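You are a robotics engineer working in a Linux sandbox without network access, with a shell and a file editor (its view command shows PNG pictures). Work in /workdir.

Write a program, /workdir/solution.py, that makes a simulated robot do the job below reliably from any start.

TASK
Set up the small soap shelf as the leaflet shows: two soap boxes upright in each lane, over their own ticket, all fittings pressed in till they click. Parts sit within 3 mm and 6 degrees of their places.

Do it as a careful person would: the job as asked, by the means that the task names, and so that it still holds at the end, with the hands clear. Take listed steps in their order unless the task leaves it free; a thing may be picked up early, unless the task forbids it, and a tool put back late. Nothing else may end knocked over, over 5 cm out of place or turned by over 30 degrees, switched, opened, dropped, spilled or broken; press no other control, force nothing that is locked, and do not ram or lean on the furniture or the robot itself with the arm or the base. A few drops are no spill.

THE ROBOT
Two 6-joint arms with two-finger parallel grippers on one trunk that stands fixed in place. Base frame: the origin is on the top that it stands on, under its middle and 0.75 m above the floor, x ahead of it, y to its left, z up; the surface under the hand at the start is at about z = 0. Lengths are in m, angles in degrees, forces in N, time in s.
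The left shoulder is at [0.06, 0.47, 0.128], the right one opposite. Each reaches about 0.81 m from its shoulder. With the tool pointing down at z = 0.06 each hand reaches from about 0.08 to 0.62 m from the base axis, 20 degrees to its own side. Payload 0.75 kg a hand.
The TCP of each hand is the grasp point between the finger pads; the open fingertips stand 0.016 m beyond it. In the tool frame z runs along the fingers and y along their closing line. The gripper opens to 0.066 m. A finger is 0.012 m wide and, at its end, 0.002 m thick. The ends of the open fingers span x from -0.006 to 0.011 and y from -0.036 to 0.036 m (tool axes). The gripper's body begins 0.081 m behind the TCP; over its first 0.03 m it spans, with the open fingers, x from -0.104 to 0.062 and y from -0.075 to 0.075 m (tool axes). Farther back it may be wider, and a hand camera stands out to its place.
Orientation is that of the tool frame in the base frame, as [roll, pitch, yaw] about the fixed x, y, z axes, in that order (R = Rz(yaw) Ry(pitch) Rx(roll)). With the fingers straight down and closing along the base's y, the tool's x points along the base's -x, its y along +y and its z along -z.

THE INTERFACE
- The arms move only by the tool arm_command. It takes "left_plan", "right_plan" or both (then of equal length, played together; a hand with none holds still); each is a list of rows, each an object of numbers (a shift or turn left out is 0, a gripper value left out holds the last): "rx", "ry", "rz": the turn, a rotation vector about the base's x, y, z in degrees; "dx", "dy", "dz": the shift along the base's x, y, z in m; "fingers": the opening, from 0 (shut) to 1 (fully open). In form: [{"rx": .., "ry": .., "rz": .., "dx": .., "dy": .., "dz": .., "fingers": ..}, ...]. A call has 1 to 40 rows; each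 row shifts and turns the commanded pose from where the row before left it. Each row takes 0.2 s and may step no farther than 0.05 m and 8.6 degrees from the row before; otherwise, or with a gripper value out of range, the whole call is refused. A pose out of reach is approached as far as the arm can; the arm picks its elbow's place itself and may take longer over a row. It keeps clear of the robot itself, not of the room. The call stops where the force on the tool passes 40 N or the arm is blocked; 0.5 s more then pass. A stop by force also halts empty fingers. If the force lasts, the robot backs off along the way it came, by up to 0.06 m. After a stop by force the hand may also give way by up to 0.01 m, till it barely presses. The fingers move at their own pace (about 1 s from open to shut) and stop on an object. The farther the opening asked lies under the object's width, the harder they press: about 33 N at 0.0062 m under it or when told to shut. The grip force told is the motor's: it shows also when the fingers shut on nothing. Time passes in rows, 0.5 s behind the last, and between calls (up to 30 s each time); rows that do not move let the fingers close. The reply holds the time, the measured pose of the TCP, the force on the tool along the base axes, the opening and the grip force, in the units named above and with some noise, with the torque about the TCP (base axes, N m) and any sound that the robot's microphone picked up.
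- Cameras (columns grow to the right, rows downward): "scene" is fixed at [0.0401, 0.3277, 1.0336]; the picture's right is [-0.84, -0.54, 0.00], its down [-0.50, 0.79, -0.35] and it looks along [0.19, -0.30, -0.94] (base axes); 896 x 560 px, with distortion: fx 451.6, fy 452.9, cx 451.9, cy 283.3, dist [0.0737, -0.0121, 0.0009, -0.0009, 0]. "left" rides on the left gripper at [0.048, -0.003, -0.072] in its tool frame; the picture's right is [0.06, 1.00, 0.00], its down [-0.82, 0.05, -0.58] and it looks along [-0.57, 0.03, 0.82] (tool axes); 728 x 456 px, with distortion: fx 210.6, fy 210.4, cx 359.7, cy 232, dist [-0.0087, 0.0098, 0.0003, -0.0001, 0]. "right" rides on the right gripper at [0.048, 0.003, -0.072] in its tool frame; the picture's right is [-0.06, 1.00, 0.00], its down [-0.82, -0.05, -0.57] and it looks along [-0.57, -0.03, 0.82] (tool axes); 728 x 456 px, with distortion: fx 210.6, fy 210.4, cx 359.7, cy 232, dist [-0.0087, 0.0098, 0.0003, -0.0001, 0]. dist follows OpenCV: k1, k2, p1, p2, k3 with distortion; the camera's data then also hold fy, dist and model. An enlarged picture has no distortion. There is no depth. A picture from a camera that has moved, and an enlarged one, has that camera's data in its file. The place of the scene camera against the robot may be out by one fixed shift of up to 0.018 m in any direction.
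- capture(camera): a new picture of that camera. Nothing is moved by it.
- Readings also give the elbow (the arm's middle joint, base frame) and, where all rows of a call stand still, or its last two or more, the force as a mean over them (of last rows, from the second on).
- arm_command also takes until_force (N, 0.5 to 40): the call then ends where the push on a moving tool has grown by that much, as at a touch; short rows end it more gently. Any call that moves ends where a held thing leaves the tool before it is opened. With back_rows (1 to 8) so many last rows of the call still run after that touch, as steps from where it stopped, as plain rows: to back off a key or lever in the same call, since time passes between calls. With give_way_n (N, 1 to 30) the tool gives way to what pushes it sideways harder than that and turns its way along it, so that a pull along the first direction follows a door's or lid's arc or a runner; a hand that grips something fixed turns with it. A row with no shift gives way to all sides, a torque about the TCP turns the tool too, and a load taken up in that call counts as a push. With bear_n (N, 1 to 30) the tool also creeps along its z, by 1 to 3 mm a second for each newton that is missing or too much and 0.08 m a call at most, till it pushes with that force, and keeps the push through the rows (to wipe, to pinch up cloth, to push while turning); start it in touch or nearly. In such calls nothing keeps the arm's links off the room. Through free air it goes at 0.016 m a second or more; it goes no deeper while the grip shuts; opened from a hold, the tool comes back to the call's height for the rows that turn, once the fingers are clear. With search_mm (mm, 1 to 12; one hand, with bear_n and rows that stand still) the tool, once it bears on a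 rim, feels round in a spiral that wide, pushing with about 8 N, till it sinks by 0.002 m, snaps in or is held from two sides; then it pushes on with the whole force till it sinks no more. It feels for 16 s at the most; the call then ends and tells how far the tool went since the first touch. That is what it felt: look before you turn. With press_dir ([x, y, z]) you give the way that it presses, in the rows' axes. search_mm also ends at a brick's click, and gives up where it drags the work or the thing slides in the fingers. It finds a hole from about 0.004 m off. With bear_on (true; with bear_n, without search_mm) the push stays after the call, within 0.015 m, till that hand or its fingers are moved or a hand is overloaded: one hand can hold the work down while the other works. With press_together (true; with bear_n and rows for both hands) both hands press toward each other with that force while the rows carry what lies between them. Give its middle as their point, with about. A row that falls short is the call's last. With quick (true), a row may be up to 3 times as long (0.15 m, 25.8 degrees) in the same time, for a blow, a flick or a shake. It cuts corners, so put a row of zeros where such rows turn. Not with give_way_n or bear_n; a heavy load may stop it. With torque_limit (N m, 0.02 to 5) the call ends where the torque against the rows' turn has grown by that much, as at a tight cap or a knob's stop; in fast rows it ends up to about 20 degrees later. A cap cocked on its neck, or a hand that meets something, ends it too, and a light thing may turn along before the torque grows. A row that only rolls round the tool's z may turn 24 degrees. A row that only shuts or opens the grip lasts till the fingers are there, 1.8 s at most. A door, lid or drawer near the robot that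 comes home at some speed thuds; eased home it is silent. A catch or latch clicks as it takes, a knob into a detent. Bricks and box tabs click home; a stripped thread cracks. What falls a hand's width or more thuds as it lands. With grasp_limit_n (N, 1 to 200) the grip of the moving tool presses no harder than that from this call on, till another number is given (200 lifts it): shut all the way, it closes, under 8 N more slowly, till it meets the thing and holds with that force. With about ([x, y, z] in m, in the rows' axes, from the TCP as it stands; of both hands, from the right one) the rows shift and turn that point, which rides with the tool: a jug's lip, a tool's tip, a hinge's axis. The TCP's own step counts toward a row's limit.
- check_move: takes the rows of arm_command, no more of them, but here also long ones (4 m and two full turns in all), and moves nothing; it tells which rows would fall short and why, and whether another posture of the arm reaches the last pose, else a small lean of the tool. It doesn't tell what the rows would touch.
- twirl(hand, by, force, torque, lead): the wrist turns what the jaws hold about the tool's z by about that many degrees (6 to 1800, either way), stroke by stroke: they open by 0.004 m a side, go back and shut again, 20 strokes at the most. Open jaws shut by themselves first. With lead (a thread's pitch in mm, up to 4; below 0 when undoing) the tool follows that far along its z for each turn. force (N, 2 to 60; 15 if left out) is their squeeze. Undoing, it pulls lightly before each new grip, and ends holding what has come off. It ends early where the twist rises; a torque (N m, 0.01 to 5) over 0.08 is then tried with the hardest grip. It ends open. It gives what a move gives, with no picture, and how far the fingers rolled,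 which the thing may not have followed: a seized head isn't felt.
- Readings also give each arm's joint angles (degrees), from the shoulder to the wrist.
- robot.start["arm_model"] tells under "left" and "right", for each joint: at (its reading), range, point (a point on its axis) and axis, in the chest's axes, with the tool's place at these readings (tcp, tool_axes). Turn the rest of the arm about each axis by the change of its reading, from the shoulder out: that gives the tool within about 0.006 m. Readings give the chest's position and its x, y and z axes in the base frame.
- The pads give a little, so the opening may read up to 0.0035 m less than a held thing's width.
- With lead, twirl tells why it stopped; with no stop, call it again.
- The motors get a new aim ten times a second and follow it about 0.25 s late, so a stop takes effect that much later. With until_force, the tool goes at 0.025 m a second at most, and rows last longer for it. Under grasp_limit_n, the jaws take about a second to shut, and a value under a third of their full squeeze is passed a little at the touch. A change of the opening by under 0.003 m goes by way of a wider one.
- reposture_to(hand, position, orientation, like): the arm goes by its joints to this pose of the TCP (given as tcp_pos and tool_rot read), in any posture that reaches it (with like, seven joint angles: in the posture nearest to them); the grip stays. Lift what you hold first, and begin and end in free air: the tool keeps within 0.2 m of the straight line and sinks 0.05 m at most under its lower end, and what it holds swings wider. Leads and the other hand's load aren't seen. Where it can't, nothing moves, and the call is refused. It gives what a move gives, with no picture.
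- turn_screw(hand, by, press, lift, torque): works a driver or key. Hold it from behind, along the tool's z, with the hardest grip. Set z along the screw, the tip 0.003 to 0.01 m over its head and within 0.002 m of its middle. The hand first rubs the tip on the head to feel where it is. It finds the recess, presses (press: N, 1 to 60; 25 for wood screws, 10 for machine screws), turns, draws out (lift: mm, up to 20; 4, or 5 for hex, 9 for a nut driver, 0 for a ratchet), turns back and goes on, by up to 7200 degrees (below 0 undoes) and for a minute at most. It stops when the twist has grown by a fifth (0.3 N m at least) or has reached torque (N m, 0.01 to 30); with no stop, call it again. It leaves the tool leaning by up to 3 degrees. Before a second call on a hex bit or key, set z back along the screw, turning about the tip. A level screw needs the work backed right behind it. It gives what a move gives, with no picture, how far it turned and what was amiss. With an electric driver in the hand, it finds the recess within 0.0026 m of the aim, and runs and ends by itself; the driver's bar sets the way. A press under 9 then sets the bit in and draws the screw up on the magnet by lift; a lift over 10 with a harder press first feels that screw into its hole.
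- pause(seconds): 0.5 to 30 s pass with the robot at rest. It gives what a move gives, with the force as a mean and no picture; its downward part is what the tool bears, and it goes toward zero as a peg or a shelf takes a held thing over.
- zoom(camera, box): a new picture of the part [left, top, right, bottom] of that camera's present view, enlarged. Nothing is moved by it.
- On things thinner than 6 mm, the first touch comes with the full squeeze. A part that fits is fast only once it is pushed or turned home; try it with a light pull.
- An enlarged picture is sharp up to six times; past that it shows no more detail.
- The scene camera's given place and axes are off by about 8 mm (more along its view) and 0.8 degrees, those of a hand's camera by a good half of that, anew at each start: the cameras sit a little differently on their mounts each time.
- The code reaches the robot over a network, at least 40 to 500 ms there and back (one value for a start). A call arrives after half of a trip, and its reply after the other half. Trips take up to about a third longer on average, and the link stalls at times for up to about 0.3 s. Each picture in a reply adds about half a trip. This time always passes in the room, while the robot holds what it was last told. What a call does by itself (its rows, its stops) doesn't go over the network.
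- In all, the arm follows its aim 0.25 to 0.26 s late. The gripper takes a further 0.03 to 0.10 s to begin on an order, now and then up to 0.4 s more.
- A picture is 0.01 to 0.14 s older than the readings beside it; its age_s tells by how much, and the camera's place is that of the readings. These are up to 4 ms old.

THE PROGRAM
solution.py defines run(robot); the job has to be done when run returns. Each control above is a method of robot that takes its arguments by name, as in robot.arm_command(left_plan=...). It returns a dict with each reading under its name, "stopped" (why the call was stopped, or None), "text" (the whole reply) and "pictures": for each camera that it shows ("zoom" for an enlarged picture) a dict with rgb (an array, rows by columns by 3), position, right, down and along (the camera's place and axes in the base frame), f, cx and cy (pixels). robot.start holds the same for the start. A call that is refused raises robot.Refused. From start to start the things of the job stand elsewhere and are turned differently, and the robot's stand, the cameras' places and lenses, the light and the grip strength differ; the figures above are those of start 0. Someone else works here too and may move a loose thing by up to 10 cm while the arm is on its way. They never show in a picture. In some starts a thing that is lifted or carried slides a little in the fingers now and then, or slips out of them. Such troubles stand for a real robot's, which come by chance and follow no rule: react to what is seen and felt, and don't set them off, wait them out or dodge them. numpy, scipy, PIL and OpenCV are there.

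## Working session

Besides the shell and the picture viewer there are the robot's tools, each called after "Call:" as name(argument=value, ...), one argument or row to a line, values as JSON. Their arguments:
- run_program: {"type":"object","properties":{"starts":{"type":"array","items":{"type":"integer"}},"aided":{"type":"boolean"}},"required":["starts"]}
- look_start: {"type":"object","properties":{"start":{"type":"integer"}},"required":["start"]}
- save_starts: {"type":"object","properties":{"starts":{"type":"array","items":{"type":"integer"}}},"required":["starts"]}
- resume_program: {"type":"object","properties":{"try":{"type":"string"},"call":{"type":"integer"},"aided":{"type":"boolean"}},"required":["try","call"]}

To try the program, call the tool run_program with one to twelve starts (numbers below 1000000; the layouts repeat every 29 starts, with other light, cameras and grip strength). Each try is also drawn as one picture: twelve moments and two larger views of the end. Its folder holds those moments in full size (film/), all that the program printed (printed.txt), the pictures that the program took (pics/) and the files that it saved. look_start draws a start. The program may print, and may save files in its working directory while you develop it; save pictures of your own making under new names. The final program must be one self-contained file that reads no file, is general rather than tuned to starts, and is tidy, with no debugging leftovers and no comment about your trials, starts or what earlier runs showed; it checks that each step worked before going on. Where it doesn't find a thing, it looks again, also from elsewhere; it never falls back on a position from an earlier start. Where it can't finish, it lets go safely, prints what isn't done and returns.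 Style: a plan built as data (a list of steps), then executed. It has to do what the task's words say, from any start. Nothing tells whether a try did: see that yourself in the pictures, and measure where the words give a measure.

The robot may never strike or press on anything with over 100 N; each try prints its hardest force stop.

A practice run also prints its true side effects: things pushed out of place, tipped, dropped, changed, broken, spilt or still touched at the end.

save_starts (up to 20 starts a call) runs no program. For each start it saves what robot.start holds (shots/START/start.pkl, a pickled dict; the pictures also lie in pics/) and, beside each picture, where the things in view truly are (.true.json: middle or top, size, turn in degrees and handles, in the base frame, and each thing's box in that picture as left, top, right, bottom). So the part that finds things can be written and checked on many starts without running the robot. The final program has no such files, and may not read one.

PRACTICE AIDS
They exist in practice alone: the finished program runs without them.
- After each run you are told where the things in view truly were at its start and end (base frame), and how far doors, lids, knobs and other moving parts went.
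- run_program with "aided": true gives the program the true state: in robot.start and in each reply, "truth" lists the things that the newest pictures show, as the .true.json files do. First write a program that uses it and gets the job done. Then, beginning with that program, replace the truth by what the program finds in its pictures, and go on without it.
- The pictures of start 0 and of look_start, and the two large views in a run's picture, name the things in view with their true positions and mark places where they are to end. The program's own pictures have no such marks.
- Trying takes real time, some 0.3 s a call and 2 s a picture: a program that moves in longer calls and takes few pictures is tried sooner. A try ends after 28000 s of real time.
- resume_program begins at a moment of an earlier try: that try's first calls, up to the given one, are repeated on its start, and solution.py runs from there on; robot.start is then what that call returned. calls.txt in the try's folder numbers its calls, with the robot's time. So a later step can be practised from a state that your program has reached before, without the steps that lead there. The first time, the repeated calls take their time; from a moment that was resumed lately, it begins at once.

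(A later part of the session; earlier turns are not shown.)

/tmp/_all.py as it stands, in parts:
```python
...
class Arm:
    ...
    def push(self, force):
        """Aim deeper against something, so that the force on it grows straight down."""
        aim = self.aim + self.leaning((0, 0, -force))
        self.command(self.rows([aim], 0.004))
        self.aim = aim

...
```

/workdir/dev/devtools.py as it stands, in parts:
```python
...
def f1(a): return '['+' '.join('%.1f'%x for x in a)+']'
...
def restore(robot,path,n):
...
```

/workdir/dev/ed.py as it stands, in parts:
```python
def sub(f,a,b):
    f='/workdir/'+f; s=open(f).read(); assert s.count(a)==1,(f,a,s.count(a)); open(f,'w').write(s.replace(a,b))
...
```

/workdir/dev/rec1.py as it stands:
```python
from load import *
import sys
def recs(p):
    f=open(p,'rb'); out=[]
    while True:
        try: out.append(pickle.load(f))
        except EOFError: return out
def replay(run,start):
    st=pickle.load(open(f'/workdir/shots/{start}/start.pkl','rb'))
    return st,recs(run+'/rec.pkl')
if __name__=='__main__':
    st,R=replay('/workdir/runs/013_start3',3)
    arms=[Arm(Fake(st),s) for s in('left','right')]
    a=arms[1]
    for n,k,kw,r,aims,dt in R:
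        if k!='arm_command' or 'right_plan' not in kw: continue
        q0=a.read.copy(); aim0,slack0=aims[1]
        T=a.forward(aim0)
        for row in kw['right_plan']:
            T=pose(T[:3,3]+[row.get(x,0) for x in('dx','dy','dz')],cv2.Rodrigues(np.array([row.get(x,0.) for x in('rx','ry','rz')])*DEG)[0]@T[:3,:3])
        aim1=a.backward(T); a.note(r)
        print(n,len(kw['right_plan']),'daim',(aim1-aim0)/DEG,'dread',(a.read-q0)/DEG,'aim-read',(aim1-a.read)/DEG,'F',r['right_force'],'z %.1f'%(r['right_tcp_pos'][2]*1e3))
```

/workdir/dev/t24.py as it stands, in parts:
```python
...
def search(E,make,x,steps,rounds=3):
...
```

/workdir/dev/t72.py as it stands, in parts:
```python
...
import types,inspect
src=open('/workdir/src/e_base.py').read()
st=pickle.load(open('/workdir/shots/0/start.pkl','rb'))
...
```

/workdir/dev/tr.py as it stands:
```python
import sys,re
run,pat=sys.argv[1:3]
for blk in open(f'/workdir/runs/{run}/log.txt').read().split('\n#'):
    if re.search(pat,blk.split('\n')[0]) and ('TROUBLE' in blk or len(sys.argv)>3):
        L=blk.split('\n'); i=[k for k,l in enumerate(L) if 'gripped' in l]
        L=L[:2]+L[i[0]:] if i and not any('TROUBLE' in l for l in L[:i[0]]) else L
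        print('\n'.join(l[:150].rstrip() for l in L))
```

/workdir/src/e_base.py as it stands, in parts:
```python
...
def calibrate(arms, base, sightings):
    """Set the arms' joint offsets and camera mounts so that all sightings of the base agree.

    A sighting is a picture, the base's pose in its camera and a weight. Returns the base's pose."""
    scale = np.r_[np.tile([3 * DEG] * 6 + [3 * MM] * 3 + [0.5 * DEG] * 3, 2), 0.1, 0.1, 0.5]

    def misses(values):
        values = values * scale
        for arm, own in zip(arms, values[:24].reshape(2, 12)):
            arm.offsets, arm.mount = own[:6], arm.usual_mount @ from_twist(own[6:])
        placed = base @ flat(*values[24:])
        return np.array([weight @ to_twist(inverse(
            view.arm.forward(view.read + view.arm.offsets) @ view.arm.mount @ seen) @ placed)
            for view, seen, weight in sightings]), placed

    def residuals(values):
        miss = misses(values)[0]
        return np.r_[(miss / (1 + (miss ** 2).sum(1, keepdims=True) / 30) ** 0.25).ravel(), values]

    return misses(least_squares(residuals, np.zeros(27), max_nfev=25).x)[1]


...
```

```bash
cd /workdir/dev; python3 - <<'E'
from ed import *
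sub('src/e_base.py','''np.tile([3 * DEG] * 6 + [3 * MM] * 3 + [0.5 * DEG] * 3, 2)''','''np.tile([3 * DEG] * 6 + [3 * MM, 4 * MM, 7 * MM] + [0.5 * DEG] * 3, 2)''')
E
cd ..; python3 dev/tr.py 037_start39 'box'; echo ======; python3 dev/tr.py 037_start36 'box'; echo =====;  python3 dev/tr.py 037_start48 'stop'
```

```text
10 call 250 t=485 the olive box at 0, -18 mm on the base right final from [276.2 -277.7 25.9] tips (0, 0, 30) slant 0/0
  seen 0.87 182 [0.4 1.6 -0.1 0.5 -0.2 1.8] | true-mine [0.2 -0.6 0.2] yaw -0.4 tilt 0 vs 0.5
  gripped 29.0 of 30 F 32.7
  held 0.92 157 [-0.6 -0.3 -0.9 -0.1 -0.0 -0.3] open 29.0 | true-mine [0.6 -0.3 1.5] yaw -0.1 tilt 1 vs 0.7
  base 0.75 350 [0.4 -0.1 -0.3 -0.0 0.0 -0.1]
    at [0.3 -0.0 -2.6] [-0.4 -0.6 -0.1] F [-2.8 1.2 0.8]
    at [-0.3 -0.0 1.9] [-0.4 -0.6 -0.2] F [8.7 -5.0 -3.1]
    at [-2.1 1.0 6.9] [0.1 0.2 0.1] F [-2.2 3.1 14.3]
  TROUBLE at call 263: the hand has met something on its way down; open 29.0 tips [317.4 -2.0 88.7]
  held 0.86 145 [1.0 -0.1 -0.1 -0.1 -1.6 0.2] open 29.0 | true-mine [-0.2 0.8 1.5] yaw -0.3 tilt 2 vs 2.2
  base 0.80 330 [0.3 -0.3 -0.3 -0.0 -0.0 0.1]
    at [-0.3 -0.2 1.7] [-0.1 -0.4 -0.2] F [-8.8 5.1 0.2]
    at [-0.5 -0.8 1.5] [0.0 0.1 -0.1] F [-7.9 4.7 -0.7]
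    at [-0.1 -0.2 0.8] [0.3 0.7 -0.0] F [-8.2 4.2 -0.5]
    at [1.0 -1.0 -2.0] [0.2 0.5 0.3] F [-7.3 4.6 -1.9]
    at [-1.0 -0.5 2.1] [0.2 0.8 0.1] F [1.0 -0.4 -3.0]
    at [-0.8 -0.3 0.4] [0.3 0.9 0.2] F [-7.2 4.1 -1.0]
    at [0.7 -0.8 -0.9] [0.3 -0.1 0.1] F [3.2 -2.0 2.5]
    at [0.7 -0.9 -0.9] [0.3 -0.1 0.1] F [-0.2 -0.4 8.3]
    at [0.7 -0.9 -0.9] [0.3 -0.1 0.1] F [2.1 -0.3 5.4]
    at [0.9 -0.8 -0.8] [0.3 -0.1 0.1] F [-3.9 2.2 0.2] released
  check 0.86 | true-mine [-0.0 0.0 0.0] yaw 0.0 tilt 0 vs 0.0
======
9 call 227 t=370 the lavender box at -84, -18 mm on the base right final from [234.2 -306.9 25.9] tips (0, 0, 30) slant 5/5
  seen 0.98 203 [-0.7 -0.1 -0.1 -0.4 0.1 0.9] | true-mine [0.6 0.5 0.2] yaw -0.1 tilt 0 vs 0.4
  gripped 29.2 of 30 F 32.0
  held 0.97 160 [-1.1 0.4 -0.1 0.2 0.1 -0.8] open 29.2 | true-mine [1.0 -1.4 1.0] yaw -0.5 tilt 0 vs 0.4
  base 0.82 510 [0.5 -0.8 0.1 -0.1 -0.1 0.1]
    at [-0.4 -0.2 1.3] [-0.0 0.3 -0.0] F [-10.9 3.2 0.6]
    at [-2.2 0.5 7.2] [0.5 1.1 0.2] F [-6.7 2.2 4.0]
    at [-1.9 0.3 6.7] [0.5 1.6 0.2] F [-9.4 3.4 5.7]
    at [-1.0 0.2 5.7] [0.1 0.6 -0.2] F [10.1 -2.3 6.5]
    at [-0.7 0.9 3.8] [0.2 0.3 0.3] F [5.8 -1.2 10.8]
  TROUBLE at call 243: the hand has met something on its way down; open 29.2 tips [157.2 75.7 85.3]
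  held 0.98 162 [5.2 -0.3 0.8 -0.4 -8.4 0.2] open 29.2 | true-mine [1.0 -1.0 0.8] yaw -0.2 tilt 8 vs 7.9
  TROUBLE at call 247: the lavender box has slid in the fingers; open 29.2 tips [156.3 73.0 105.1]
  held 0.89 147 [-0.2 0.3 0.2 0.3 0.3 0.0] open 29.2 | true-mine [-0.7 0.3 0.6] yaw 0.0 tilt 0 vs 0.4
  base 0.74 551 [0.6 0.0 -0.2 0.0 -0.2 0.0]
    at [1.1 0.9 -0.4] [0.2 0.2 -0.1] F [-10.5 3.5 0.1]
    at [1.1 0.8 -0.2] [0.2 0.3 -0.1] F [-7.3 2.7 -0.7]
    at [-0.7 -0.0 0.2] [0.0 0.7 -0.1] F [-3.1 1.5 -2.5]
    at [-0.6 -0.3 3.9] [0.0 0.9 -0.1] F [-8.9 2.5 0.1]
    at [0.2 0.7 -0.5] [0.3 0.8 -0.2] F [-8.5 2.8 -0.6]
    at [0.9 1.3 -2.8] [0.1 -0.4 0.2] F [1.6 -1.3 0.2]
    at [0.7 0.0 0.5] [-0.2 -0.4 -0.3] F [0.7 0.4 0.5]
    at [-0.3 0.3 0.9] [-0.1 -0.4 0.1] F [-2.6 0.7 1.7]
    at [-0.4 1.0 0.0] [-0.0 0.0 0.1] F [-1.5 0.7 3.8]
    at [-0.3 0.5 -0.8] [0.1 0.0 0.1] F [-2.8 1.2 11.9]
    at [-0.5 0.5 -0.8] [0.1 0.1 0.1] F [0.4 1.2 6.8]
    at [-0.5 0.5 -0.6] [0.1 0.1 0.0] F [0.5 0.2 -1.0] released
  check 0.86 | true-mine [-0.2 1.7 0.0] yaw 0.0 tilt 0 vs 0.0
13 call 342 t=652 the olive box at 0, 13.5 mm on the base right final from [504.7 -408.4 25.9] tips (0, 0, 38) slant 5/13
  seen 0.79 166 [-1.0 -0.6 -0.1 0.1 0.1 -0.5] | true-mine [-0.4 -0.8 0.2] yaw -0.2 tilt 0 vs 0.1
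  gripped 32.8 of 30 F 31.9
  TROUBLE at call 349: the olive box sits askew between the fingers; open 32.8 tips [503.5 -408.7 37.4]
  held 0.69 120 [-0.4 1.7 -1.3 2.0 -0.5 -0.5] open 30.4 | true-mine [0.4 2.0 -1.3] yaw -0.3 tilt 7 vs 2.0
    at [2.0 0.7 -1.0] [-0.1 -0.1 -0.1] F [-0.1 -0.1 1.6]
    at [-0.5 -1.0 -0.8] [-0.1 -0.1 -0.1] F [-0.4 1.0 1.1]
    at [-1.5 0.7 2.0] [0.1 -0.0 -0.1] F [0.1 -1.8 10.3]
    at [-1.7 1.3 1.0] [0.2 0.0 -0.1] F [-1.4 0.1 6.1]
    at [-1.8 1.2 0.8] [0.2 0.0 -0.1] F [-0.5 -3.3 4.6]
    at [-2.0 1.4 1.2] [0.3 -0.2 -0.1] F [0.4 -0.3 -0.6] released
=====
18 call 428 t=767 the back stop at 0, 44.4 mm on the base left final from [236.8 491.9 28.0] tips (0, 9, 37) slant 15/15
  seen 1.00 180 [-0.0 -0.1 -0.4 -0.4 0.2 -1.0] | true-mine [-0.3 -0.8 0.4] yaw 0.1 tilt 0 vs 0.4
  gripped 3.0 of 4 F 21.6
  held 0.94 124 [0.2 0.9 -1.3 1.7 -0.3 -0.4] open 3.0 | true-mine [-0.5 0.5 1.6] yaw -0.5 tilt 5 vs 4.7
  base 0.73 348 [0.3 -0.0 -0.8 -0.1 -0.0 -0.1]
    at [-0.1 0.1 3.1] [0.1 -0.1 -0.2] F [-8.1 -7.3 -2.1]
    at [1.6 1.2 1.6] [0.0 -0.3 0.0] F [-9.4 -6.9 -1.9]
    at [-2.2 -0.3 -2.4] [-0.5 0.7 0.2] F [3.4 1.9 1.1]
    at [0.5 1.0 -5.3] [0.0 0.3 -0.0] F [4.7 4.0 1.5]
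  TROUBLE at call 442: something is in the way of the hand; open 3.0 tips [440.1 1.9 66.8]
  held 1.00 132 [0.0 0.3 -0.5 0.0 -0.1 -0.1] open 3.0 | true-mine [0.6 -0.5 2.1] yaw -0.4 tilt 9 vs 8.2
  base 0.78 345 [0.2 0.0 -0.7 -0.1 -0.1 -0.1]
    at [-0.2 -0.2 2.8] [0.1 -0.3 -0.2] F [-8.9 -6.2 -2.0]
    at [-0.2 1.4 1.5] [-0.2 -0.1 0.3] F [-8.4 -6.3 -1.5]
    at [-0.2 -0.5 -1.4] [-0.4 0.5 0.0] F [2.7 2.2 2.1]
    at [-0.3 0.1 -1.1] [-0.1 0.2 -0.2] F [10.7 7.8 0.6]
    at [0.1 -0.3 4.3] [0.2 -0.3 0.1] F [8.3 6.2 1.6]
    at [-0.4 -1.1 4.3] [0.0 -0.4 0.3] F [-3.8 -0.9 -3.4]
    at [-0.8 -0.9 3.9] [-0.6 -0.8 0.5] F [3.0 5.8 1.1]
    at [-1.6 -3.1 2.0] [-1.5 -0.7 0.6] F [1.3 5.3 3.8]
    >> call 455 arm_command  : snap
    at [-0.8 -3.2 -0.5] [-1.9 -1.2 0.8] F [10.4 11.8 11.1]
    at [-0.7 -2.7 -0.8] [-1.9 -1.4 0.8] F [-0.5 2.4 2.1]
    at [-1.4 -2.4 -0.5] [-1.8 -1.3 0.8] F [1.6 1.7 -0.5] released
19 call 458 t=812 the back stop at 84, 44.4 mm on the base left RELAY to [140.0 60.0 0.0] from [571.0 299.2 28.0] tips (0, 7.5, 29) slant 15/15
  seen 0.93 150 [-0.1 0.7 -0.3 0.1 -0.0 1.0] | far
  gripped 3.0 of 4 F 21.9
  held 0.76 93 [0.1 2.8 -1.4 6.3 0.3 -0.1] open 3.0 | far
  TROUBLE at call 468: the back stop has slid in the fingers; open 3.0 tips [148.7 62.5 74.9]
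  held 0.91 110 [0.0 0.9 -1.4 1.4 -0.1 -0.2] open 3.0 | far
    at [0.2 -0.0 -0.1] [-0.0 -0.2 -0.1] F [0.5 -0.1 2.1]
    at [-0.7 1.1 0.8] [-0.1 -0.2 -0.1] F [1.3 -0.3 2.0]
    at [0.9 1.0 3.9] [0.0 -0.4 0.1] F [-0.8 2.2 15.0]
    at [1.3 1.1 3.8] [0.1 -0.6 0.2] F [-1.6 2.3 19.7]
    at [1.2 1.1 3.7] [0.3 -0.6 -0.0] F [-0.6 0.7 19.8]
    at [1.2 1.3 3.5] [1.1 -0.5 -0.5] F [1.7 0.3 21.9]
    at [1.3 1.4 3.6] [1.2 -0.6 -0.4] F [0.3 0.8 12.1]
    at [1.4 1.2 3.7] [1.2 -0.5 -0.5] F [-2.5 -0.5 -0.4] released
```

```bash
cd /workdir; python3 dev/tr.py 037_start40 'ticket'; echo ======; python3 dev/tr.py 037_start36 'ticket'; echo; grep -h -B2 -A3 wiggle runs/03[0-7]_*/log.txt | cut -c1-110 | head -120
```

```text
20 call 486 t=868 the lavender ticket at -84, -64.7 mm on the base left final from [465.6 265.3 15.5] tips (0, 1, 12) slant 0/0
  seen 0.89 135 [-0.4 0.3 -0.1 -0.1 -0.2 -0.7] | true-mine [-0.7 -1.0 0.6] yaw -0.1 tilt 0 vs 0.2
  gripped 52.9 of 54 F 32.8
  held 0.90 64 [-0.1 -0.2 -0.1 0.3 0.2 -0.1] open 52.9 | true-mine [0.3 -0.8 0.2] yaw 0.1 tilt 0 vs 0.3
  base 0.70 326 [-0.2 0.3 -0.5 0.0 0.1 0.0]
    at [-1.5 0.7 -1.2] [-0.2 0.1 0.2] F [1.8 1.6 2.1]
    at [-0.2 0.5 -0.3] [0.1 0.2 -0.3] F [-3.4 -3.0 0.0]
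    at [0.6 -1.7 1.0] [-0.1 -0.1 0.0] F [1.0 1.5 2.6]
    at [-0.3 -0.7 -0.6] [0.1 0.2 -0.1] F [-3.7 -3.4 -0.4]
    at [1.0 1.4 5.3] [0.1 -0.4 0.0] F [-1.3 -1.1 10.8]
    >> call 503 arm_command stopped in row 2 (left hand): the force on the tool passed its limit at 40 N (the readings
  TROUBLE at call 503: stopped in row 2 (left hand): the force on the tool passed its limit at 40 N (the readings are from after the stop); open 52.9
  held 0.79 56 [-0.4 0.1 -0.2 0.3 0.3 -0.4] open 52.9 | true-mine [0.8 -0.1 0.9] yaw 0.2 tilt 1 vs 0.6
  base 0.66 312 [-0.2 0.1 -0.5 0.0 0.1 0.1]
    at [0.1 -0.0 1.3] [0.1 -0.0 -0.1] F [1.4 1.7 1.6]
    at [0.8 0.4 0.9] [0.1 -0.0 -0.1] F [0.9 1.2 2.8]
    at [-0.3 1.1 3.6] [0.3 -0.1 -0.3] F [-3.2 -1.3 9.9]
    at [-0.2 0.9 2.1] [0.3 -0.3 -0.2] F [-0.7 1.3 9.3]
    >> call 512 arm_command  : snap
    at [-0.2 0.9 -0.2] [0.4 -0.3 -0.3] F [3.4 3.4 15.7]
    at [-0.2 1.0 -0.2] [0.5 -0.2 -0.3] F [1.7 1.9 10.2]
    at [0.0 0.9 -0.1] [0.5 -0.3 -0.3] F [-1.3 -1.7 -0.5] released
======
20 call 500 t=912 the lavender ticket at -84, -64.7 mm on the base right final from [327.6 -143.1 15.5] tips (0, 1, 12) slant 5/5
  seen 0.75 92 [0.4 -1.3 -0.2 -0.1 0.0 -0.5] | true-mine [0.3 -0.3 0.7] yaw 0.2 tilt 0 vs 0.1
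  gripped 52.8 of 54 F 32.1
  held 0.96 50 [-0.2 -0.6 -0.5 -0.2 0.1 0.1] open 52.8 | true-mine [-0.6 0.8 1.5] yaw -0.0 tilt 0 vs 0.4
  base 0.68 408 [0.4 -0.2 -0.7 -0.1 -0.0 -0.0]
    at [-0.5 -0.9 2.3] [-0.3 0.2 0.3] F [-1.4 0.3 1.8]
    at [0.4 1.0 0.5] [0.1 0.0 0.0] F [-1.8 -0.3 1.5]
    at [1.6 0.7 0.0] [0.1 -0.1 -0.1] F [-1.7 0.4 3.0]
    at [-0.6 0.6 -1.1] [0.0 0.1 -0.2] F [9.3 -1.3 -1.5]
    at [-1.7 0.4 4.8] [0.0 0.3 -0.3] F [-1.8 -0.4 13.4]
    >> call 516 arm_command stopped in row 9 (right hand): the force on the tool passed its limit at 40 N (the reading
  TROUBLE at call 516: stopped in row 9 (right hand): the force on the tool passed its limit at 40 N (the readings are from after the stop); open 52.8
  held 0.96 50 [-0.0 -0.1 0.0 -0.0 0.0 -0.1] open 52.8 | true-mine [-0.0 1.1 2.1] yaw -0.2 tilt 0 vs 0.3
  base 0.70 436 [0.1 -0.4 -0.5 -0.1 0.0 -0.1]
    at [1.0 -0.7 2.8] [0.1 0.3 -0.0] F [-1.7 0.3 1.9]
    at [0.3 0.1 0.9] [0.2 0.1 -0.0] F [8.0 -1.3 -0.8]
    at [-1.0 0.5 0.5] [-0.1 0.3 0.1] F [-2.6 0.5 2.2]
    at [-0.3 -0.7 3.4] [-0.1 0.2 0.2] F [1.5 -0.4 7.7]
    at [-0.1 -0.5 2.5] [-0.1 0.2 -0.1] F [1.6 -0.2 9.7]
    >> call 526 arm_command  : snap
    at [-0.3 -0.8 -1.1] [-0.2 -0.0 -0.1] F [-0.6 1.5 10.0]
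    at [-0.3 -0.7 -1.1] [-0.3 -0.0 -0.1] F [3.2 1.1 8.2]
    at [-2.0 -0.5 2.5] [-0.3 0.3 -0.2] F [-1.6 0.9 -0.1] released

    at [0.1 -0.1 -0.0] [-0.1 -0.2 -0.1] F [-0.4 -0.5 0.8] 
    at [-1.3 0.5 5.7] [0.1 -0.0 -0.1] F [1.9 -3.9 10.4] down
    at [-0.5 0.4 4.8] [0.5 -0.1 0.4] F [3.9 -5.3 11.1] wiggle
    >> call 163 arm_command  : snap
    at [1.2 0.3 0.1] [0.2 -0.3 -0.0] F [2.3 -1.7 4.2] wiggle
    >> call 165 arm_command  : pop
    at [-0.9 1.6 19.6] [0.0 -0.2 -0.2] F [0.7 0.4 -4.6] up
TRIAL (2, 0) 0
--
    at [0.5 0.1 -0.8] [-0.0 -0.1 0.1] F [1.4 -2.2 -0.3] 
    at [-2.9 0.8 6.5] [0.3 0.4 -0.3] F [-0.1 -1.9 11.6] down
    at [0.7 4.6 5.3] [0.8 0.0 -0.2] F [2.0 1.6 3.8] wiggle
    at [0.7 2.2 2.8] [-0.0 0.2 -0.5] F [0.6 0.7 5.8] push
    at [-0.5 0.0 17.8] [-0.1 0.1 -0.1] F [0.2 0.4 -2.7] up
TRIAL (0, 2.2) 0
--
    at [-1.7 -1.0 6.8] [0.7 0.4 0.6] F [7.9 -4.2 7.3] down
    at [-0.7 -0.9 5.5] [0.3 0.3 0.4] F [7.7 -1.0 9.0] push
    at [-0.2 -1.7 0.5] [-0.2 0.2 -0.5] F [2.0 0.2 2.6] wiggle
    at [-0.5 1.5 21.2] [0.2 -0.0 -0.1] F [0.0 0.1 -2.4] up
TRIAL (0, 0) 1.8
    at [0.5 -0.0 1.2] [0.3 0.6 -0.0] F [-4.7 3.6 -0.1] 
--
    at [0.4 1.4 6.3] [0.1 -0.4 0.4] F [-3.6 -2.5 12.5] 
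    >> call 553 arm_command  : snap
    wiggle
    at [0.7 1.6 3.1] [-0.0 -0.6 0.5] F [0.5 -0.3 14.2] 
    at [0.7 1.6 3.1] [-0.0 -0.6 0.5] F [-0.2 0.7 12.9] 
    at [1.3 1.7 2.8] [0.1 -0.8 0.5] F [1.4 0.9 0.0] released
--
    at [-0.4 -0.2 -0.9] [-0.1 0.1 -0.2] F [-1.0 1.8 2.3] 
    at [-0.5 2.1 7.4] [0.4 0.7 -0.2] F [6.7 -0.0 17.8] 
    wiggle
    at [0.5 3.1 6.8] [0.9 0.9 -0.2] F [5.7 -1.5 12.6] 
    wiggle
    at [1.0 3.6 6.4] [1.0 0.8 -0.1] F [3.7 1.5 14.6] 
  TROUBLE at call 631: the flag has met the rim of its slot; open 4.8 tips [319.4 -86.5 76.9]
  held 0.31 21 [0.5 0.7 -0.2 0.9 -0.9 -1.2] open 4.8 | no truth
--
    at [0.9 -0.2 0.8] [-0.3 -0.2 0.2] F [-5.2 -3.5 -0.6] 
    at [0.6 1.2 4.8] [0.2 -0.3 0.3] F [-3.4 -0.7 16.0] 
    wiggle
    at [-0.0 0.8 4.0] [0.2 -0.4 0.0] F [-7.9 -4.8 11.4] 
    >> call 205 arm_command  : snap
    at [-0.9 0.2 -0.4] [0.5 0.3 -0.1] F [2.3 -0.8 15.1] 
--
    at [-1.1 -0.8 5.7] [-0.1 -0.2 0.4] F [3.4 -2.2 9.8] 
    >> call 510 arm_command  : snap
    wiggle
    at [-0.7 -1.0 1.5] [0.2 0.1 0.1] F [1.0 -1.0 5.7] 
    at [-0.7 -1.0 1.5] [0.2 0.1 0.1] F [-2.1 0.5 7.5] 
    at [-0.8 -1.0 1.5] [0.2 0.1 0.1] F [-0.4 -0.4 -0.8] released
--
    at [-0.5 0.2 5.5] [0.1 0.2 -0.0] F [2.9 -0.3 18.4] 
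    >> call 95 arm_command  : snap
    wiggle
    at [0.1 -0.5 0.4] [0.1 0.2 -0.1] F [-0.0 1.6 13.7] 
    at [0.1 -0.5 0.4] [0.1 0.2 -0.0] F [-0.6 1.6 12.8] 
    at [0.0 -0.3 0.5] [0.2 0.3 -0.0] F [-2.2 1.5 -0.2] released
--
    at [-0.1 0.1 5.4] [0.1 -0.1 0.1] F [3.6 -3.8 13.5] 
    >> call 99 arm_command  : snap
    wiggle
    at [1.1 0.0 0.3] [-0.1 0.0 -0.5] F [2.1 -3.4 7.7] 
    at [1.1 0.0 0.3] [-0.1 0.0 -0.5] F [3.2 -3.3 7.9] 
    at [1.1 0.2 0.4] [-0.1 0.0 -0.5] F [1.0 -1.8 -1.0] released
--
    at [1.8 0.1 6.7] [0.2 -0.5 -0.1] F [-17.0 -7.0 7.6] 
    at [1.6 1.2 6.5] [0.1 0.1 -0.2] F [-4.6 -1.0 18.8] 
    wiggle
    at [1.0 0.9 5.8] [0.2 -0.2 0.1] F [-5.3 -2.5 18.5] 
    >> call 223 arm_command  : snap
    wiggle
    at [-0.4 -0.3 0.5] [-0.3 0.5 -0.3] F [-19.8 -7.7 9.3] 
    at [-0.5 -0.3 0.5] [-0.4 0.8 -0.2] F [-10.1 -4.1 6.7] 
    at [-0.4 -0.2 0.5] [-0.4 0.9 -0.2] F [-3.0 -2.3 -1.7] released
--
    at [-1.0 0.5 -0.4] [0.3 -0.2 0.1] F [-0.5 0.2 2.4] 
    at [-0.5 -0.1 4.8] [0.2 0.2 0.0] F [0.7 -2.0 15.9] 
    wiggle
    at [0.9 -0.7 2.2] [0.2 0.2 -0.1] F [0.1 0.3 6.5] 
    at [0.9 -0.8 2.0] [0.2 0.3 -0.0] F [-2.0 0.7 9.2] 
    >> call 566 arm_command  : snap
--
    at [-0.3 0.6 6.5] [0.2 0.3 0.1] F [4.9 -1.0 17.0] 
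    >> call 566 arm_command  : snap
    wiggle
    at [1.4 1.5 0.7] [0.2 0.1 0.1] F [-0.1 0.3 3.5] 
    at [1.4 1.5 0.7] [0.2 0.1 0.1] F [3.0 -0.2 5.8] 
    at [1.0 1.7 0.6] [0.2 0.3 0.1] F [-1.4 1.1 -0.6] released
--
    at [1.2 0.8 6.4] [-0.1 -0.5 0.4] F [-1.4 0.7 13.8] 
    >> call 134 arm_command  : snap
    wiggle
    at [-0.3 0.1 1.2] [-0.7 -0.2 0.4] F [-6.6 -0.0 4.5] 
    at [-0.3 0.1 1.1] [-0.7 -0.2 0.4] F [4.9 2.7 11.1] 
    at [-0.2 -0.3 1.1] [-0.9 -0.2 0.5] F [0.9 0.4 -1.4] released
--
    at [0.1 0.3 0.4] [-0.0 0.2 -0.2] F [-0.5 0.9 2.3] 
    at [-1.1 0.3 7.0] [0.3 0.5 0.2] F [2.8 -2.2 20.4] 
    wiggle
    at [-4.4 -0.0 6.7] [0.8 0.9 0.5] F [1.1 -0.2 12.9] 
    wiggle
    at [-1.9 2.7 6.4] [1.2 0.6 0.4] F [2.7 0.5 13.5] 
  TROUBLE at call 635: the flag has met the rim of its slot; open 5.0 tips [302.5 -129.9 42.9]
  held 0.86 43 [-0.9 0.2 0.1 0.2 0.9 0.0] open 5.0 | no truth
--
    at [0.4 -0.5 0.2] [0.0 0.1 0.0] F [-0.7 0.7 2.6] 
    at [0.3 0.1 4.9] [0.1 0.3 0.2] F [1.7 -1.9 9.8] 
    wiggle
    at [0.3 0.1 4.0] [0.0 0.3 -0.0] F [6.2 -3.7 9.5] 
    at [0.2 0.0 2.1] [-0.1 0.3 0.1] F [0.1 0.2 9.4] 
    >> call 563 arm_command  : snap
--
    at [0.1 0.6 4.5] [-0.1 0.2 -0.2] F [3.5 1.8 10.4] 
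    >> call 580 arm_command  : snap
    wiggle
    at [0.6 0.7 0.0] [0.1 -0.0 -0.1] F [3.7 -0.8 9.5] 
    at [0.6 0.7 0.0] [0.1 -0.1 -0.1] F [0.3 0.4 9.0] 
    at [0.7 0.6 0.7] [0.1 -0.3 0.1] F [2.9 -3.5 -0.3] released
```

```bash
cd /workdir/dev; python3 - <<'E'
from w import *
for run,c,side in(('037_start40',503,'left'),('037_start36',516,'right')):
    for n,k,kw,r,aims,dt in recs(f'../runs/{run}/rec.pkl'):
        if c-2<=n<=c+1:
            print(n,k,r['t'],r.get(side+'_tcp_pos'),r.get(side+'_force'),r.get(side+'_moment'),r['stopped'])
            if n==c:
                for row in kw[side+'_plan']: print('    ',f1([row.get(x,0)*1e3 for x in('dx','dy','dz')]),f1([row.get(x,0) for x in('rx','ry','rz')]))
E
grep -h -i "hardest\|force stop" ../runs/037_start40/printed.txt ../runs/037_start40/calls.txt | head -3; grep -c wiggle ../runs/03[0-7]_*/log.txt | awk -F: '{s+=$2} END {print s}'; grep -h "stopped in" ../runs/0[123]*/log.txt | grep TROUBLE | cut -c1-120
```

```text
501 arm_command 924.0 [0.3108, 0.1344, 0.0507] [-3.4, 3.7, -0.4] [0.05, 0.04, 0.02] None
502 arm_command 925.4 [0.3129, 0.1333, 0.0456] [-1.1, 1.3, 10.8] [0.09, 0.05, 0.05] None
503 arm_command 926.3 [0.3126, 0.1345, 0.0449] [-1.2, 1.4, -2.3] [-0.09, -0.09, 0.0] stopped in row 2 (left hand): the force on the tool passed its limit at 40 N (the readings are from after the stop); the commanded pose is now the measured one
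     [10.7 5.6 0.7] [0.5 -1.5 0.1]
     [0.7 3.8 -0.8] [0.7 0.1 0.0]
     [-5.9 -1.8 -0.8] [0.0 0.9 -0.1]
     [-9.2 -6.2 -0.2] [-0.7 1.2 -0.1]
     [-7.1 -6.9 0.5] [-1.0 0.8 -0.1]
     [-0.8 -3.7 0.9] [-0.7 -0.1 -0.0]
     [6.0 1.6 0.7] [-0.0 -0.9 0.1]
     [9.3 6.1 0.1] [0.7 -1.2 0.1]
     [-3.7 1.5 -1.1] [0.5 0.7 -0.0]
504 arm_command 927.2 [0.3126, 0.1346, 0.0449] [0.1, -0.1, -4.4] [-0.14, -0.09, 0.01] None
514 arm_command 934.4 [0.1093, 0.0701, 0.0509] [-0.4, -9.4, -1.5] [0.13, -0.03, 0.06] None
515 arm_command 935.6 [0.109, 0.0712, 0.0458] [-0.6, 1.7, 13.4] [0.01, 0.12, 0.07] None
516 arm_command 938.0 [0.108, 0.0699, 0.045] [-0.8, 1.8, 2.9] [0.01, 0.01, 0.01] stopped in row 9 (right hand): the force on the tool passed its limit at 40 N (the readings are from after the stop); the commanded pose is now the measured one
     [11.0 -0.8 0.4] [-0.1 -1.1 -0.5]
     [11.0 -1.0 0.4] [-0.1 -1.1 -0.5]
     [-7.5 2.8 0.5] [0.6 0.7 0.4]
     [-8.0 1.1 -0.1] [0.2 0.8 0.4]
     [-8.0 1.0 -0.1] [0.2 0.8 0.4]
     [-7.6 0.0 -0.4] [-0.1 0.8 0.3]
     [-7.6 -0.1 -0.3] [-0.1 0.8 0.3]
     [-5.4 -1.9 -0.9] [-0.6 0.6 0.2]
     [7.5 -2.4 -0.7] [-0.6 -0.7 -0.4]
     [8.0 -0.9 0.0] [-0.1 -0.8 -0.4]
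     [8.0 -0.9 0.0] [-0.2 -0.8 -0.4]
     [7.6 -0.1 0.4] [0.1 -0.8 -0.3]
     [7.6 -0.2 0.4] [0.1 -0.8 -0.3]
     [-8.3 1.8 0.1] [0.3 0.8 0.4]
     [-8.3 1.7 0.1] [0.3 0.8 0.4]
517 arm_command 938.9 [0.108, 0.0696, 0.0465] [0.4, -0.8, -1.2] [0.01, -0.01, 0.01] None
31
  TROUBLE at call 554: the left arm stopped: stopped in row 2 (left hand): the arm was blocked (upper arm on something o
  TROUBLE at call 559: the left arm stopped: stopped in row 12 (left hand): the arm was blocked; the commanded pose is n
  TROUBLE at call 564: the left arm stopped: stopped in row 12 (left hand): the arm was blocked (upper arm on something 
  TROUBLE at call 571: the left arm stopped: stopped in row 11 (left hand): the arm was blocked; the commanded pose is n
  TROUBLE at call 584: the left arm stopped: stopped in row 10 (left hand): the arm was blocked (upper arm on something 
  TROUBLE at call 589: the left arm stopped: stopped in row 6 (left hand): the arm was blocked (upper arm on something o
  TROUBLE at call 606: the left arm stopped: stopped in row 4 (left hand): the arm was blocked (upper arm on something o
  TROUBLE at call 516: the right arm stopped: stopped in row 3 (right hand): the force on the tool passed its limit at 4
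  TROUBLE at call 301: the right arm stopped: stopped in row 8 (right hand): the held thing left the tool; the commanded
  TROUBLE at call 265: stopped in row 2 (right hand): the held thing left the tool; open 0.0 tips [125.4 -120.0 86.1]
  TROUBLE at call 362: stopped in row 11 (right hand): the held thing left the tool; open 0.0 tips [187.8 -10.5 157.9]
  TROUBLE at call 372: stopped in row 2 (right hand): the held thing left the tool; open 0.0 tips [321.2 -159.9 87.8]
  TROUBLE at call 658: stopped in row 2 (left hand): the force on the tool passed its limit at 40 N (the readings are fr
  TROUBLE at call 295: stopped in row 9 (right hand): the held thing left the tool; open 0.0 tips [416.0 -248.4 165.4]
  TROUBLE at call 382: stopped in row 10 (left hand): the held thing left the tool; open 0.0 tips [217.9 -26.7 109.3]
  TROUBLE at call 419: stopped in row 8 (left hand): the held thing left the tool; open 0.0 tips [230.2 259.6 124.6]
  TROUBLE at call 575: stopped in row 9 (right hand): the force on the tool passed its limit at 47 N (the readings are f
  TROUBLE at call 319: stopped in row 8 (right hand): the held thing left the tool; open 0.0 tips [171.3 -200.7 73.0]
  TROUBLE at call 376: stopped in row 9 (right hand): the held thing left the tool; open 0.0 tips [501.8 -165.4 80.7]
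  TROUBLE at call 516: stopped in row 9 (right hand): the force on the tool passed its limit at 40 N (the readings are f
  TROUBLE at call 503: stopped in row 2 (left hand): the force on the tool passed its limit at 40 N (the readings are fr
```

```bash
cd /workdir/dev; python3 - <<'E'
import glob,re
rows=[]
for f in sorted(glob.glob('../runs/0[123]*/log.txt')):
    for blk in open(f).read().split('\n#'):
        L=blk.split('\n')
        if 'final' not in L[0] or not re.search('ticket',L[0]): continue
        seq=[]
        for l in L:
            m=re.search(r'at \[(\S+) (\S+) (\S+)\] \[.*?\] F \[(\S+) (\S+) (\S+)\]',l)
            if m:
                x,y,z,fx,fy,fz=map(float,m.groups())
                if seq or (z>4.2 and fz>5): seq.append(f'({x},{y},{z} F{fz:.0f})')
            elif seq and 'snap' in l: seq.append('SNAP'); break
            elif seq and 'wiggle' in l: seq.append('W')
            elif seq and 'TROUBLE' in l: seq.append('TROUBLE '+l[22:60]); break
        if seq: print(f[8:-8],re.search(r'tips (.*) slant (.*)',L[0]).groups(),' '.join(seq))
E
```

```text
017_start0 ('(0, 1, 12)', '5/5') (0.5,-0.1,4.5 F8) (0.2,0.0,2.3 F13) SNAP
017_start0 ('(0, 1, 12)', '20/20') (-0.7,0.3,5.9 F17) (0.4,-1.0,2.9 F12) SNAP
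017_start1 ('(0, 1, 12)', '0/0') (-1.4,0.1,5.2 F15) TROUBLE  the right arm stopped: stopped in row
017_start1 ('(0, 1, 12)', '0/0') (0.2,-1.0,4.8 F8) SNAP
017_start4 ('(0, 1, 12)', '0/0') (0.0,0.2,4.6 F8) (-0.4,-0.2,1.3 F10) SNAP
017_start4 ('(0, 1, 12)', '20/20') (-0.6,-0.1,4.3 F7) (-0.5,0.1,1.1 F8) SNAP
018_start3 ('(0, 1, 12)', '0/0') (0.0,-0.0,4.3 F9) (0.1,0.0,2.9 F14) SNAP
018_start5 ('(0, 1, 12)', '0/0') (-0.8,-1.1,4.3 F11) (-0.7,-1.1,1.9 F10) SNAP
018_start5 ('(0, 1, 12)', '0/0') (-0.6,-0.2,4.8 F9) (-0.9,-0.1,3.6 F12) SNAP
019_start17 ('(0, 1, 12)', '0/0') (0.1,-0.3,5.4 F10) (0.1,-0.3,5.3 F8) (0.2,-0.1,5.3 F0)
019_start17 ('(0, 1, 12)', '20/20') (-1.0,-0.2,4.9 F12) (0.8,-1.0,3.4 F9) SNAP
019_start17 ('(0, 1, 12)', '20/20') (0.9,0.8,6.8 F15) (0.6,0.4,6.3 F18) TROUBLE  stopped in row 2 (left hand): the for
019_start8 ('(0, 1, 12)', '0/0') (0.5,-0.4,9.2 F16) (0.2,-0.7,8.9 F18) SNAP
019_start8 ('(0, 1, 12)', '0/0') (-1.3,-0.6,6.1 F14) (-0.1,-1.3,3.3 F12) SNAP
019_start9 ('(0, 1, 12)', '0/0') (-0.2,0.3,4.4 F10) SNAP
019_start9 ('(0, 1, 12)', '5/5') (-0.1,0.1,4.5 F9) SNAP
028_start8 ('(0, 1, 12)', '5/5') (-0.4,-1.4,4.6 F10) SNAP
030_start10 ('(0, 1, 12)', '0/0') (0.1,-0.5,5.0 F7) (0.1,-0.4,3.7 F10) SNAP
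030_start10 ('(0, 1, 12)', '0/0') (0.3,0.2,5.0 F9) SNAP
030_start10 ('(0, 1, 12)', '5/5') (0.4,0.1,4.6 F11) SNAP
030_start12 ('(0, 1, 12)', '10/10') (0.5,1.8,9.2 F25) TROUBLE  the lavender ticket does not click; o
030_start12 ('(0, 1, 12)', '5/5') (1.9,1.4,11.1 F31) TROUBLE  the lavender ticket does not click; o
030_start12 ('(0, 1, 12)', '5/5') (1.3,1.5,11.2 F28) TROUBLE  the lavender ticket does not click; o
030_start13 ('(0, 1, 12)', '0/0') (-0.6,-0.9,4.7 F10) SNAP
030_start13 ('(0, 1, 12)', '10/10') (-0.5,0.5,5.5 F14) (-0.2,0.1,5.1 F16) TROUBLE  the olive ticket has met the rim of i
030_start13 ('(0, 1, 12)', '0/0') (0.6,-0.8,4.6 F9) (0.5,-0.7,2.2 F9) SNAP
032_start11 ('(0, 1, 12)', '0/0') (0.4,1.4,6.3 F12) SNAP
032_start11 ('(0, 1, 12)', '0/0') (-0.2,-0.1,4.9 F8) (-0.3,0.1,3.5 F10) SNAP
032_start14 ('(0, 1, 12)', '0/0') (-1.1,-0.8,5.7 F10) SNAP
032_start15 ('(0, 1, 12)', '0/0') (0.1,-0.7,4.4 F11) SNAP
037_start36 ('(0, 1, 12)', '5/5') (-1.7,0.4,4.8 F13) TROUBLE  stopped in row 9 (right hand): the fo
037_start36 ('(0, 1, 12)', '5/5') (-0.4,-0.0,5.4 F6) (-0.7,-0.1,3.6 F10) SNAP
037_start39 ('(0, 1, 12)', '0/0') (0.7,-0.4,4.5 F7) (0.7,-0.5,2.0 F8) SNAP
037_start39 ('(0, 1, 12)', '0/0') (-0.5,-0.1,4.8 F16) W (0.9,-0.7,2.2 F6) (0.9,-0.8,2.0 F9) SNAP
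037_start40 ('(0, 1, 12)', '0/0') (1.0,1.4,5.3 F11) TROUBLE  stopped in row 2 (left hand): the for
037_start42 ('(0, 1, 12)', '10/10') (0.4,-0.2,5.1 F7) (0.6,-0.0,2.9 F12) SNAP
037_start43 ('(0, 1, 12)', '0/0') (0.1,-0.1,4.4 F8) (0.0,0.1,1.6 F8) SNAP
037_start43 ('(0, 1, 12)', '0/0') (0.4,-0.5,5.3 F9) SNAP
037_start43 ('(0, 1, 12)', '0/0') (0.3,0.1,4.9 F10) W (0.3,0.1,4.0 F10) (0.2,0.0,2.1 F9) SNAP
037_start47 ('(0, 1, 12)', '0/0') (0.1,1.8,5.0 F9) W (0.2,2.0,2.7 F9) (0.0,1.6,2.1 F9) SNAP
037_start47 ('(0, 1, 12)', '0/0') (-0.3,1.2,4.5 F10) (-0.1,1.0,2.1 F10) SNAP
037_start48 ('(0, 1, 12)', '0/0') (-0.3,0.0,4.3 F8) SNAP
037_start48 ('(0, 1, 12)', '15/15') (-0.2,0.3,5.6 F13) W (0.9,-0.7,3.1 F11) SNAP
```

```bash
cd /workdir; cat > solution.py <<'E'
import sys; sys.path.insert(0,'/workdir/dev')
from w import *
def run(robot):
    t=robot.start['t']
    run,s0,c,side=('037_start40',486,503,0) if t<930 else ('037_start36',500,516,1)
    job=restore(robot,f'/workdir/runs/{run}/state{s0}.pkl',c-1); arm=job.arms[side]
    arm.aim=[r for r in recs(f'/workdir/runs/{run}/rec.pkl') if r[0]==c][0][4][side][0]
    T=arm.tool
    for k in range(4):
        arm.push(4.5); print(f1((arm.tool-T)[:3,3]/MM),f1(arm.force),arm.clicks)
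        if arm.clicked: break
E
```

```text
(no output)
```

Call:
resume_program(
  try="037_start40",
  call=502,
)

```text
start 40: the program ran to its end; ended at 928 s after 2 calls; force stops 0; side effects: lane ticket lavender is still touched; picture: runs/039_start40/film.png
truly, at the start (base frame, m): slotted shelf base middle [0.378, 0.05, 0.011], turned -90.0 degrees; lavender soap box middle [0.506, -0.371, 0.026], turned 176.0 degrees; lavender soap box middle [0.294, -0.18, 0.026], turned 110.0 degrees; olive soap box middle [0.4, -0.285, 0.026], turned -80.0 degrees; olive soap box middle [0.499, -0.166, 0.026], turned 67.0 degrees; orange soap box middle [0.167, -0.2, 0.026], turned -106.0 degrees; orange soap box middle [0.204, -0.059, 0.026], turned -101.0 degrees; lane divider middle [0.229, 0.254, 0.023], turned -95.0 degrees; lane divider middle [0.329, 0.297, 0.023], turned -83.0 degrees; lane divider middle [0.272, 0.399, 0.023], turned -114.0 degrees; lane divider middle [0.209, 0.166, 0.023], turned 87.0 degrees; front fence middle [0.666, 0.497, 0.014], turned 56.0 degrees; back stop middle [0.334, 0.533, 0.028], turned -23.0 degrees; lavender price ticket middle [0.464, 0.263, 0.016], turned 44.0 degrees; front fence middle [0.453, 0.341, 0.014], turned 70.0 degrees; back stop middle [0.22, 0.475, 0.028], turned 44.0 degrees
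truly, at the end (base frame, m): slotted shelf base middle [0.378, 0.05, 0.011], turned -90.0 degrees; lavender soap box middle [0.393, 0.132, 0.047], turned 90.0 degrees; lavender soap box middle [0.359, 0.132, 0.047], turned 90.0 degrees; olive soap box middle [0.361, 0.051, 0.047], turned 90.0 degrees; olive soap box middle [0.391, 0.051, 0.047], turned 90.0 degrees; orange soap box middle [0.359, -0.035, 0.047], turned -90.0 degrees; orange soap box middle [0.392, -0.035, 0.047], turned 90.0 degrees; lane divider middle [0.392, -0.076, 0.037], turned 90.0 degrees; lane divider middle [0.392, 0.008, 0.037], turned 90.0 degrees; lane divider middle [0.392, 0.176, 0.037], turned -90.0 degrees; lane divider middle [0.392, 0.092, 0.037], turned 90.0 degrees; front fence middle [0.342, -0.034, 0.028], turned -89.0 degrees; back stop middle [0.423, 0.05, 0.042], turned -90.0 degrees; lavender price ticket middle [0.313, 0.134, 0.03], turned -90.0 degrees; front fence middle [0.342, 0.05, 0.028], turned -90.0 degrees; back stop middle [0.422, -0.034, 0.042], turned -90.0 degrees
aim differs left [-41.1  -27.96 -15.01  -0.84  43.83 127.66]
aim differs right [ 38.46  56.47 -47.49  -3.43 -12.6   46.74]
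[-0.8 1.3 -2.1] [-0.5 0.6 11.4] []
[-0.5 1.4 -5.4] [0.7 -2.0 11.9] ['snap']
```

Call:
resume_program(
  try="037_start36",
  call=515,
)

```text
start 36: the program ran to its end; ended at 938 s after 2 calls; force stops 0; side effects: lane ticket lavender is still touched; picture: runs/040_start36/film.png
truly, at the start (base frame, m): slotted shelf base middle [0.179, -0.008, 0.011], turned -84.0 degrees; lavender soap box middle [0.233, -0.398, 0.026], turned -168.0 degrees; lavender soap box middle [0.235, -0.306, 0.026], turned -115.0 degrees; olive soap box middle [0.564, -0.259, 0.026], turned -179.0 degrees; olive soap box middle [0.505, -0.408, 0.026], turned 174.0 degrees; orange soap box middle [0.401, -0.309, 0.026], turned -155.0 degrees; orange soap box middle [0.387, -0.032, 0.026], turned -6.0 degrees; lane divider middle [0.306, 0.357, 0.023], turned -90.0 degrees; lane divider middle [0.235, 0.197, 0.023], turned 93.0 degrees; lane divider middle [0.345, 0.309, 0.023], turned -94.0 degrees; lane divider middle [0.55, 0.372, 0.023], turned -110.0 degrees; front fence middle [0.447, 0.212, 0.014], turned -6.0 degrees; back stop middle [0.446, 0.318, 0.028], turned -4.0 degrees; lavender price ticket middle [0.327, -0.143, 0.016], turned -75.0 degrees; front fence middle [0.301, 0.498, 0.014], turned 74.0 degrees; back stop middle [0.434, 0.385, 0.028], turned 83.0 degrees
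truly, at the end (base frame, m): slotted shelf base middle [0.179, -0.008, 0.011], turned -84.0 degrees; lavender soap box middle [0.185, 0.078, 0.047], turned 94.0 degrees; lavender soap box middle [0.154, 0.074, 0.047], turned 96.0 degrees; olive soap box middle [0.161, -0.009, 0.047], turned 96.0 degrees; olive soap box middle [0.193, -0.005, 0.047], turned -85.0 degrees; orange soap box middle [0.169, -0.091, 0.047], turned -84.0 degrees; orange soap box middle [0.202, -0.088, 0.047], turned 95.0 degrees; lane divider middle [0.189, 0.036, 0.037], turned -84.0 degrees; lane divider middle [0.205, -0.132, 0.037], turned -84.0 degrees; lane divider middle [0.197, -0.048, 0.037], turned -84.0 degrees; lane divider middle [0.18, 0.119, 0.037], turned -84.0 degrees; front fence middle [0.135, 0.073, 0.028], turned -85.0 degrees; back stop middle [0.215, 0.08, 0.042], turned -85.0 degrees; lavender price ticket middle [0.106, 0.07, 0.03], turned -85.0 degrees; front fence middle [0.143, -0.011, 0.028], turned 96.0 degrees; back stop middle [0.223, -0.003, 0.042], turned -85.0 degrees
aim differs right [-21.83 -26.9   31.81   4.73  -5.14 -23.74]
[-0.4 -0.5 -0.7] [-0.3 1.2 14.7] []
[-0.7 -1.1 -5.8] [0.8 6.0 9.4] ['snap']
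```

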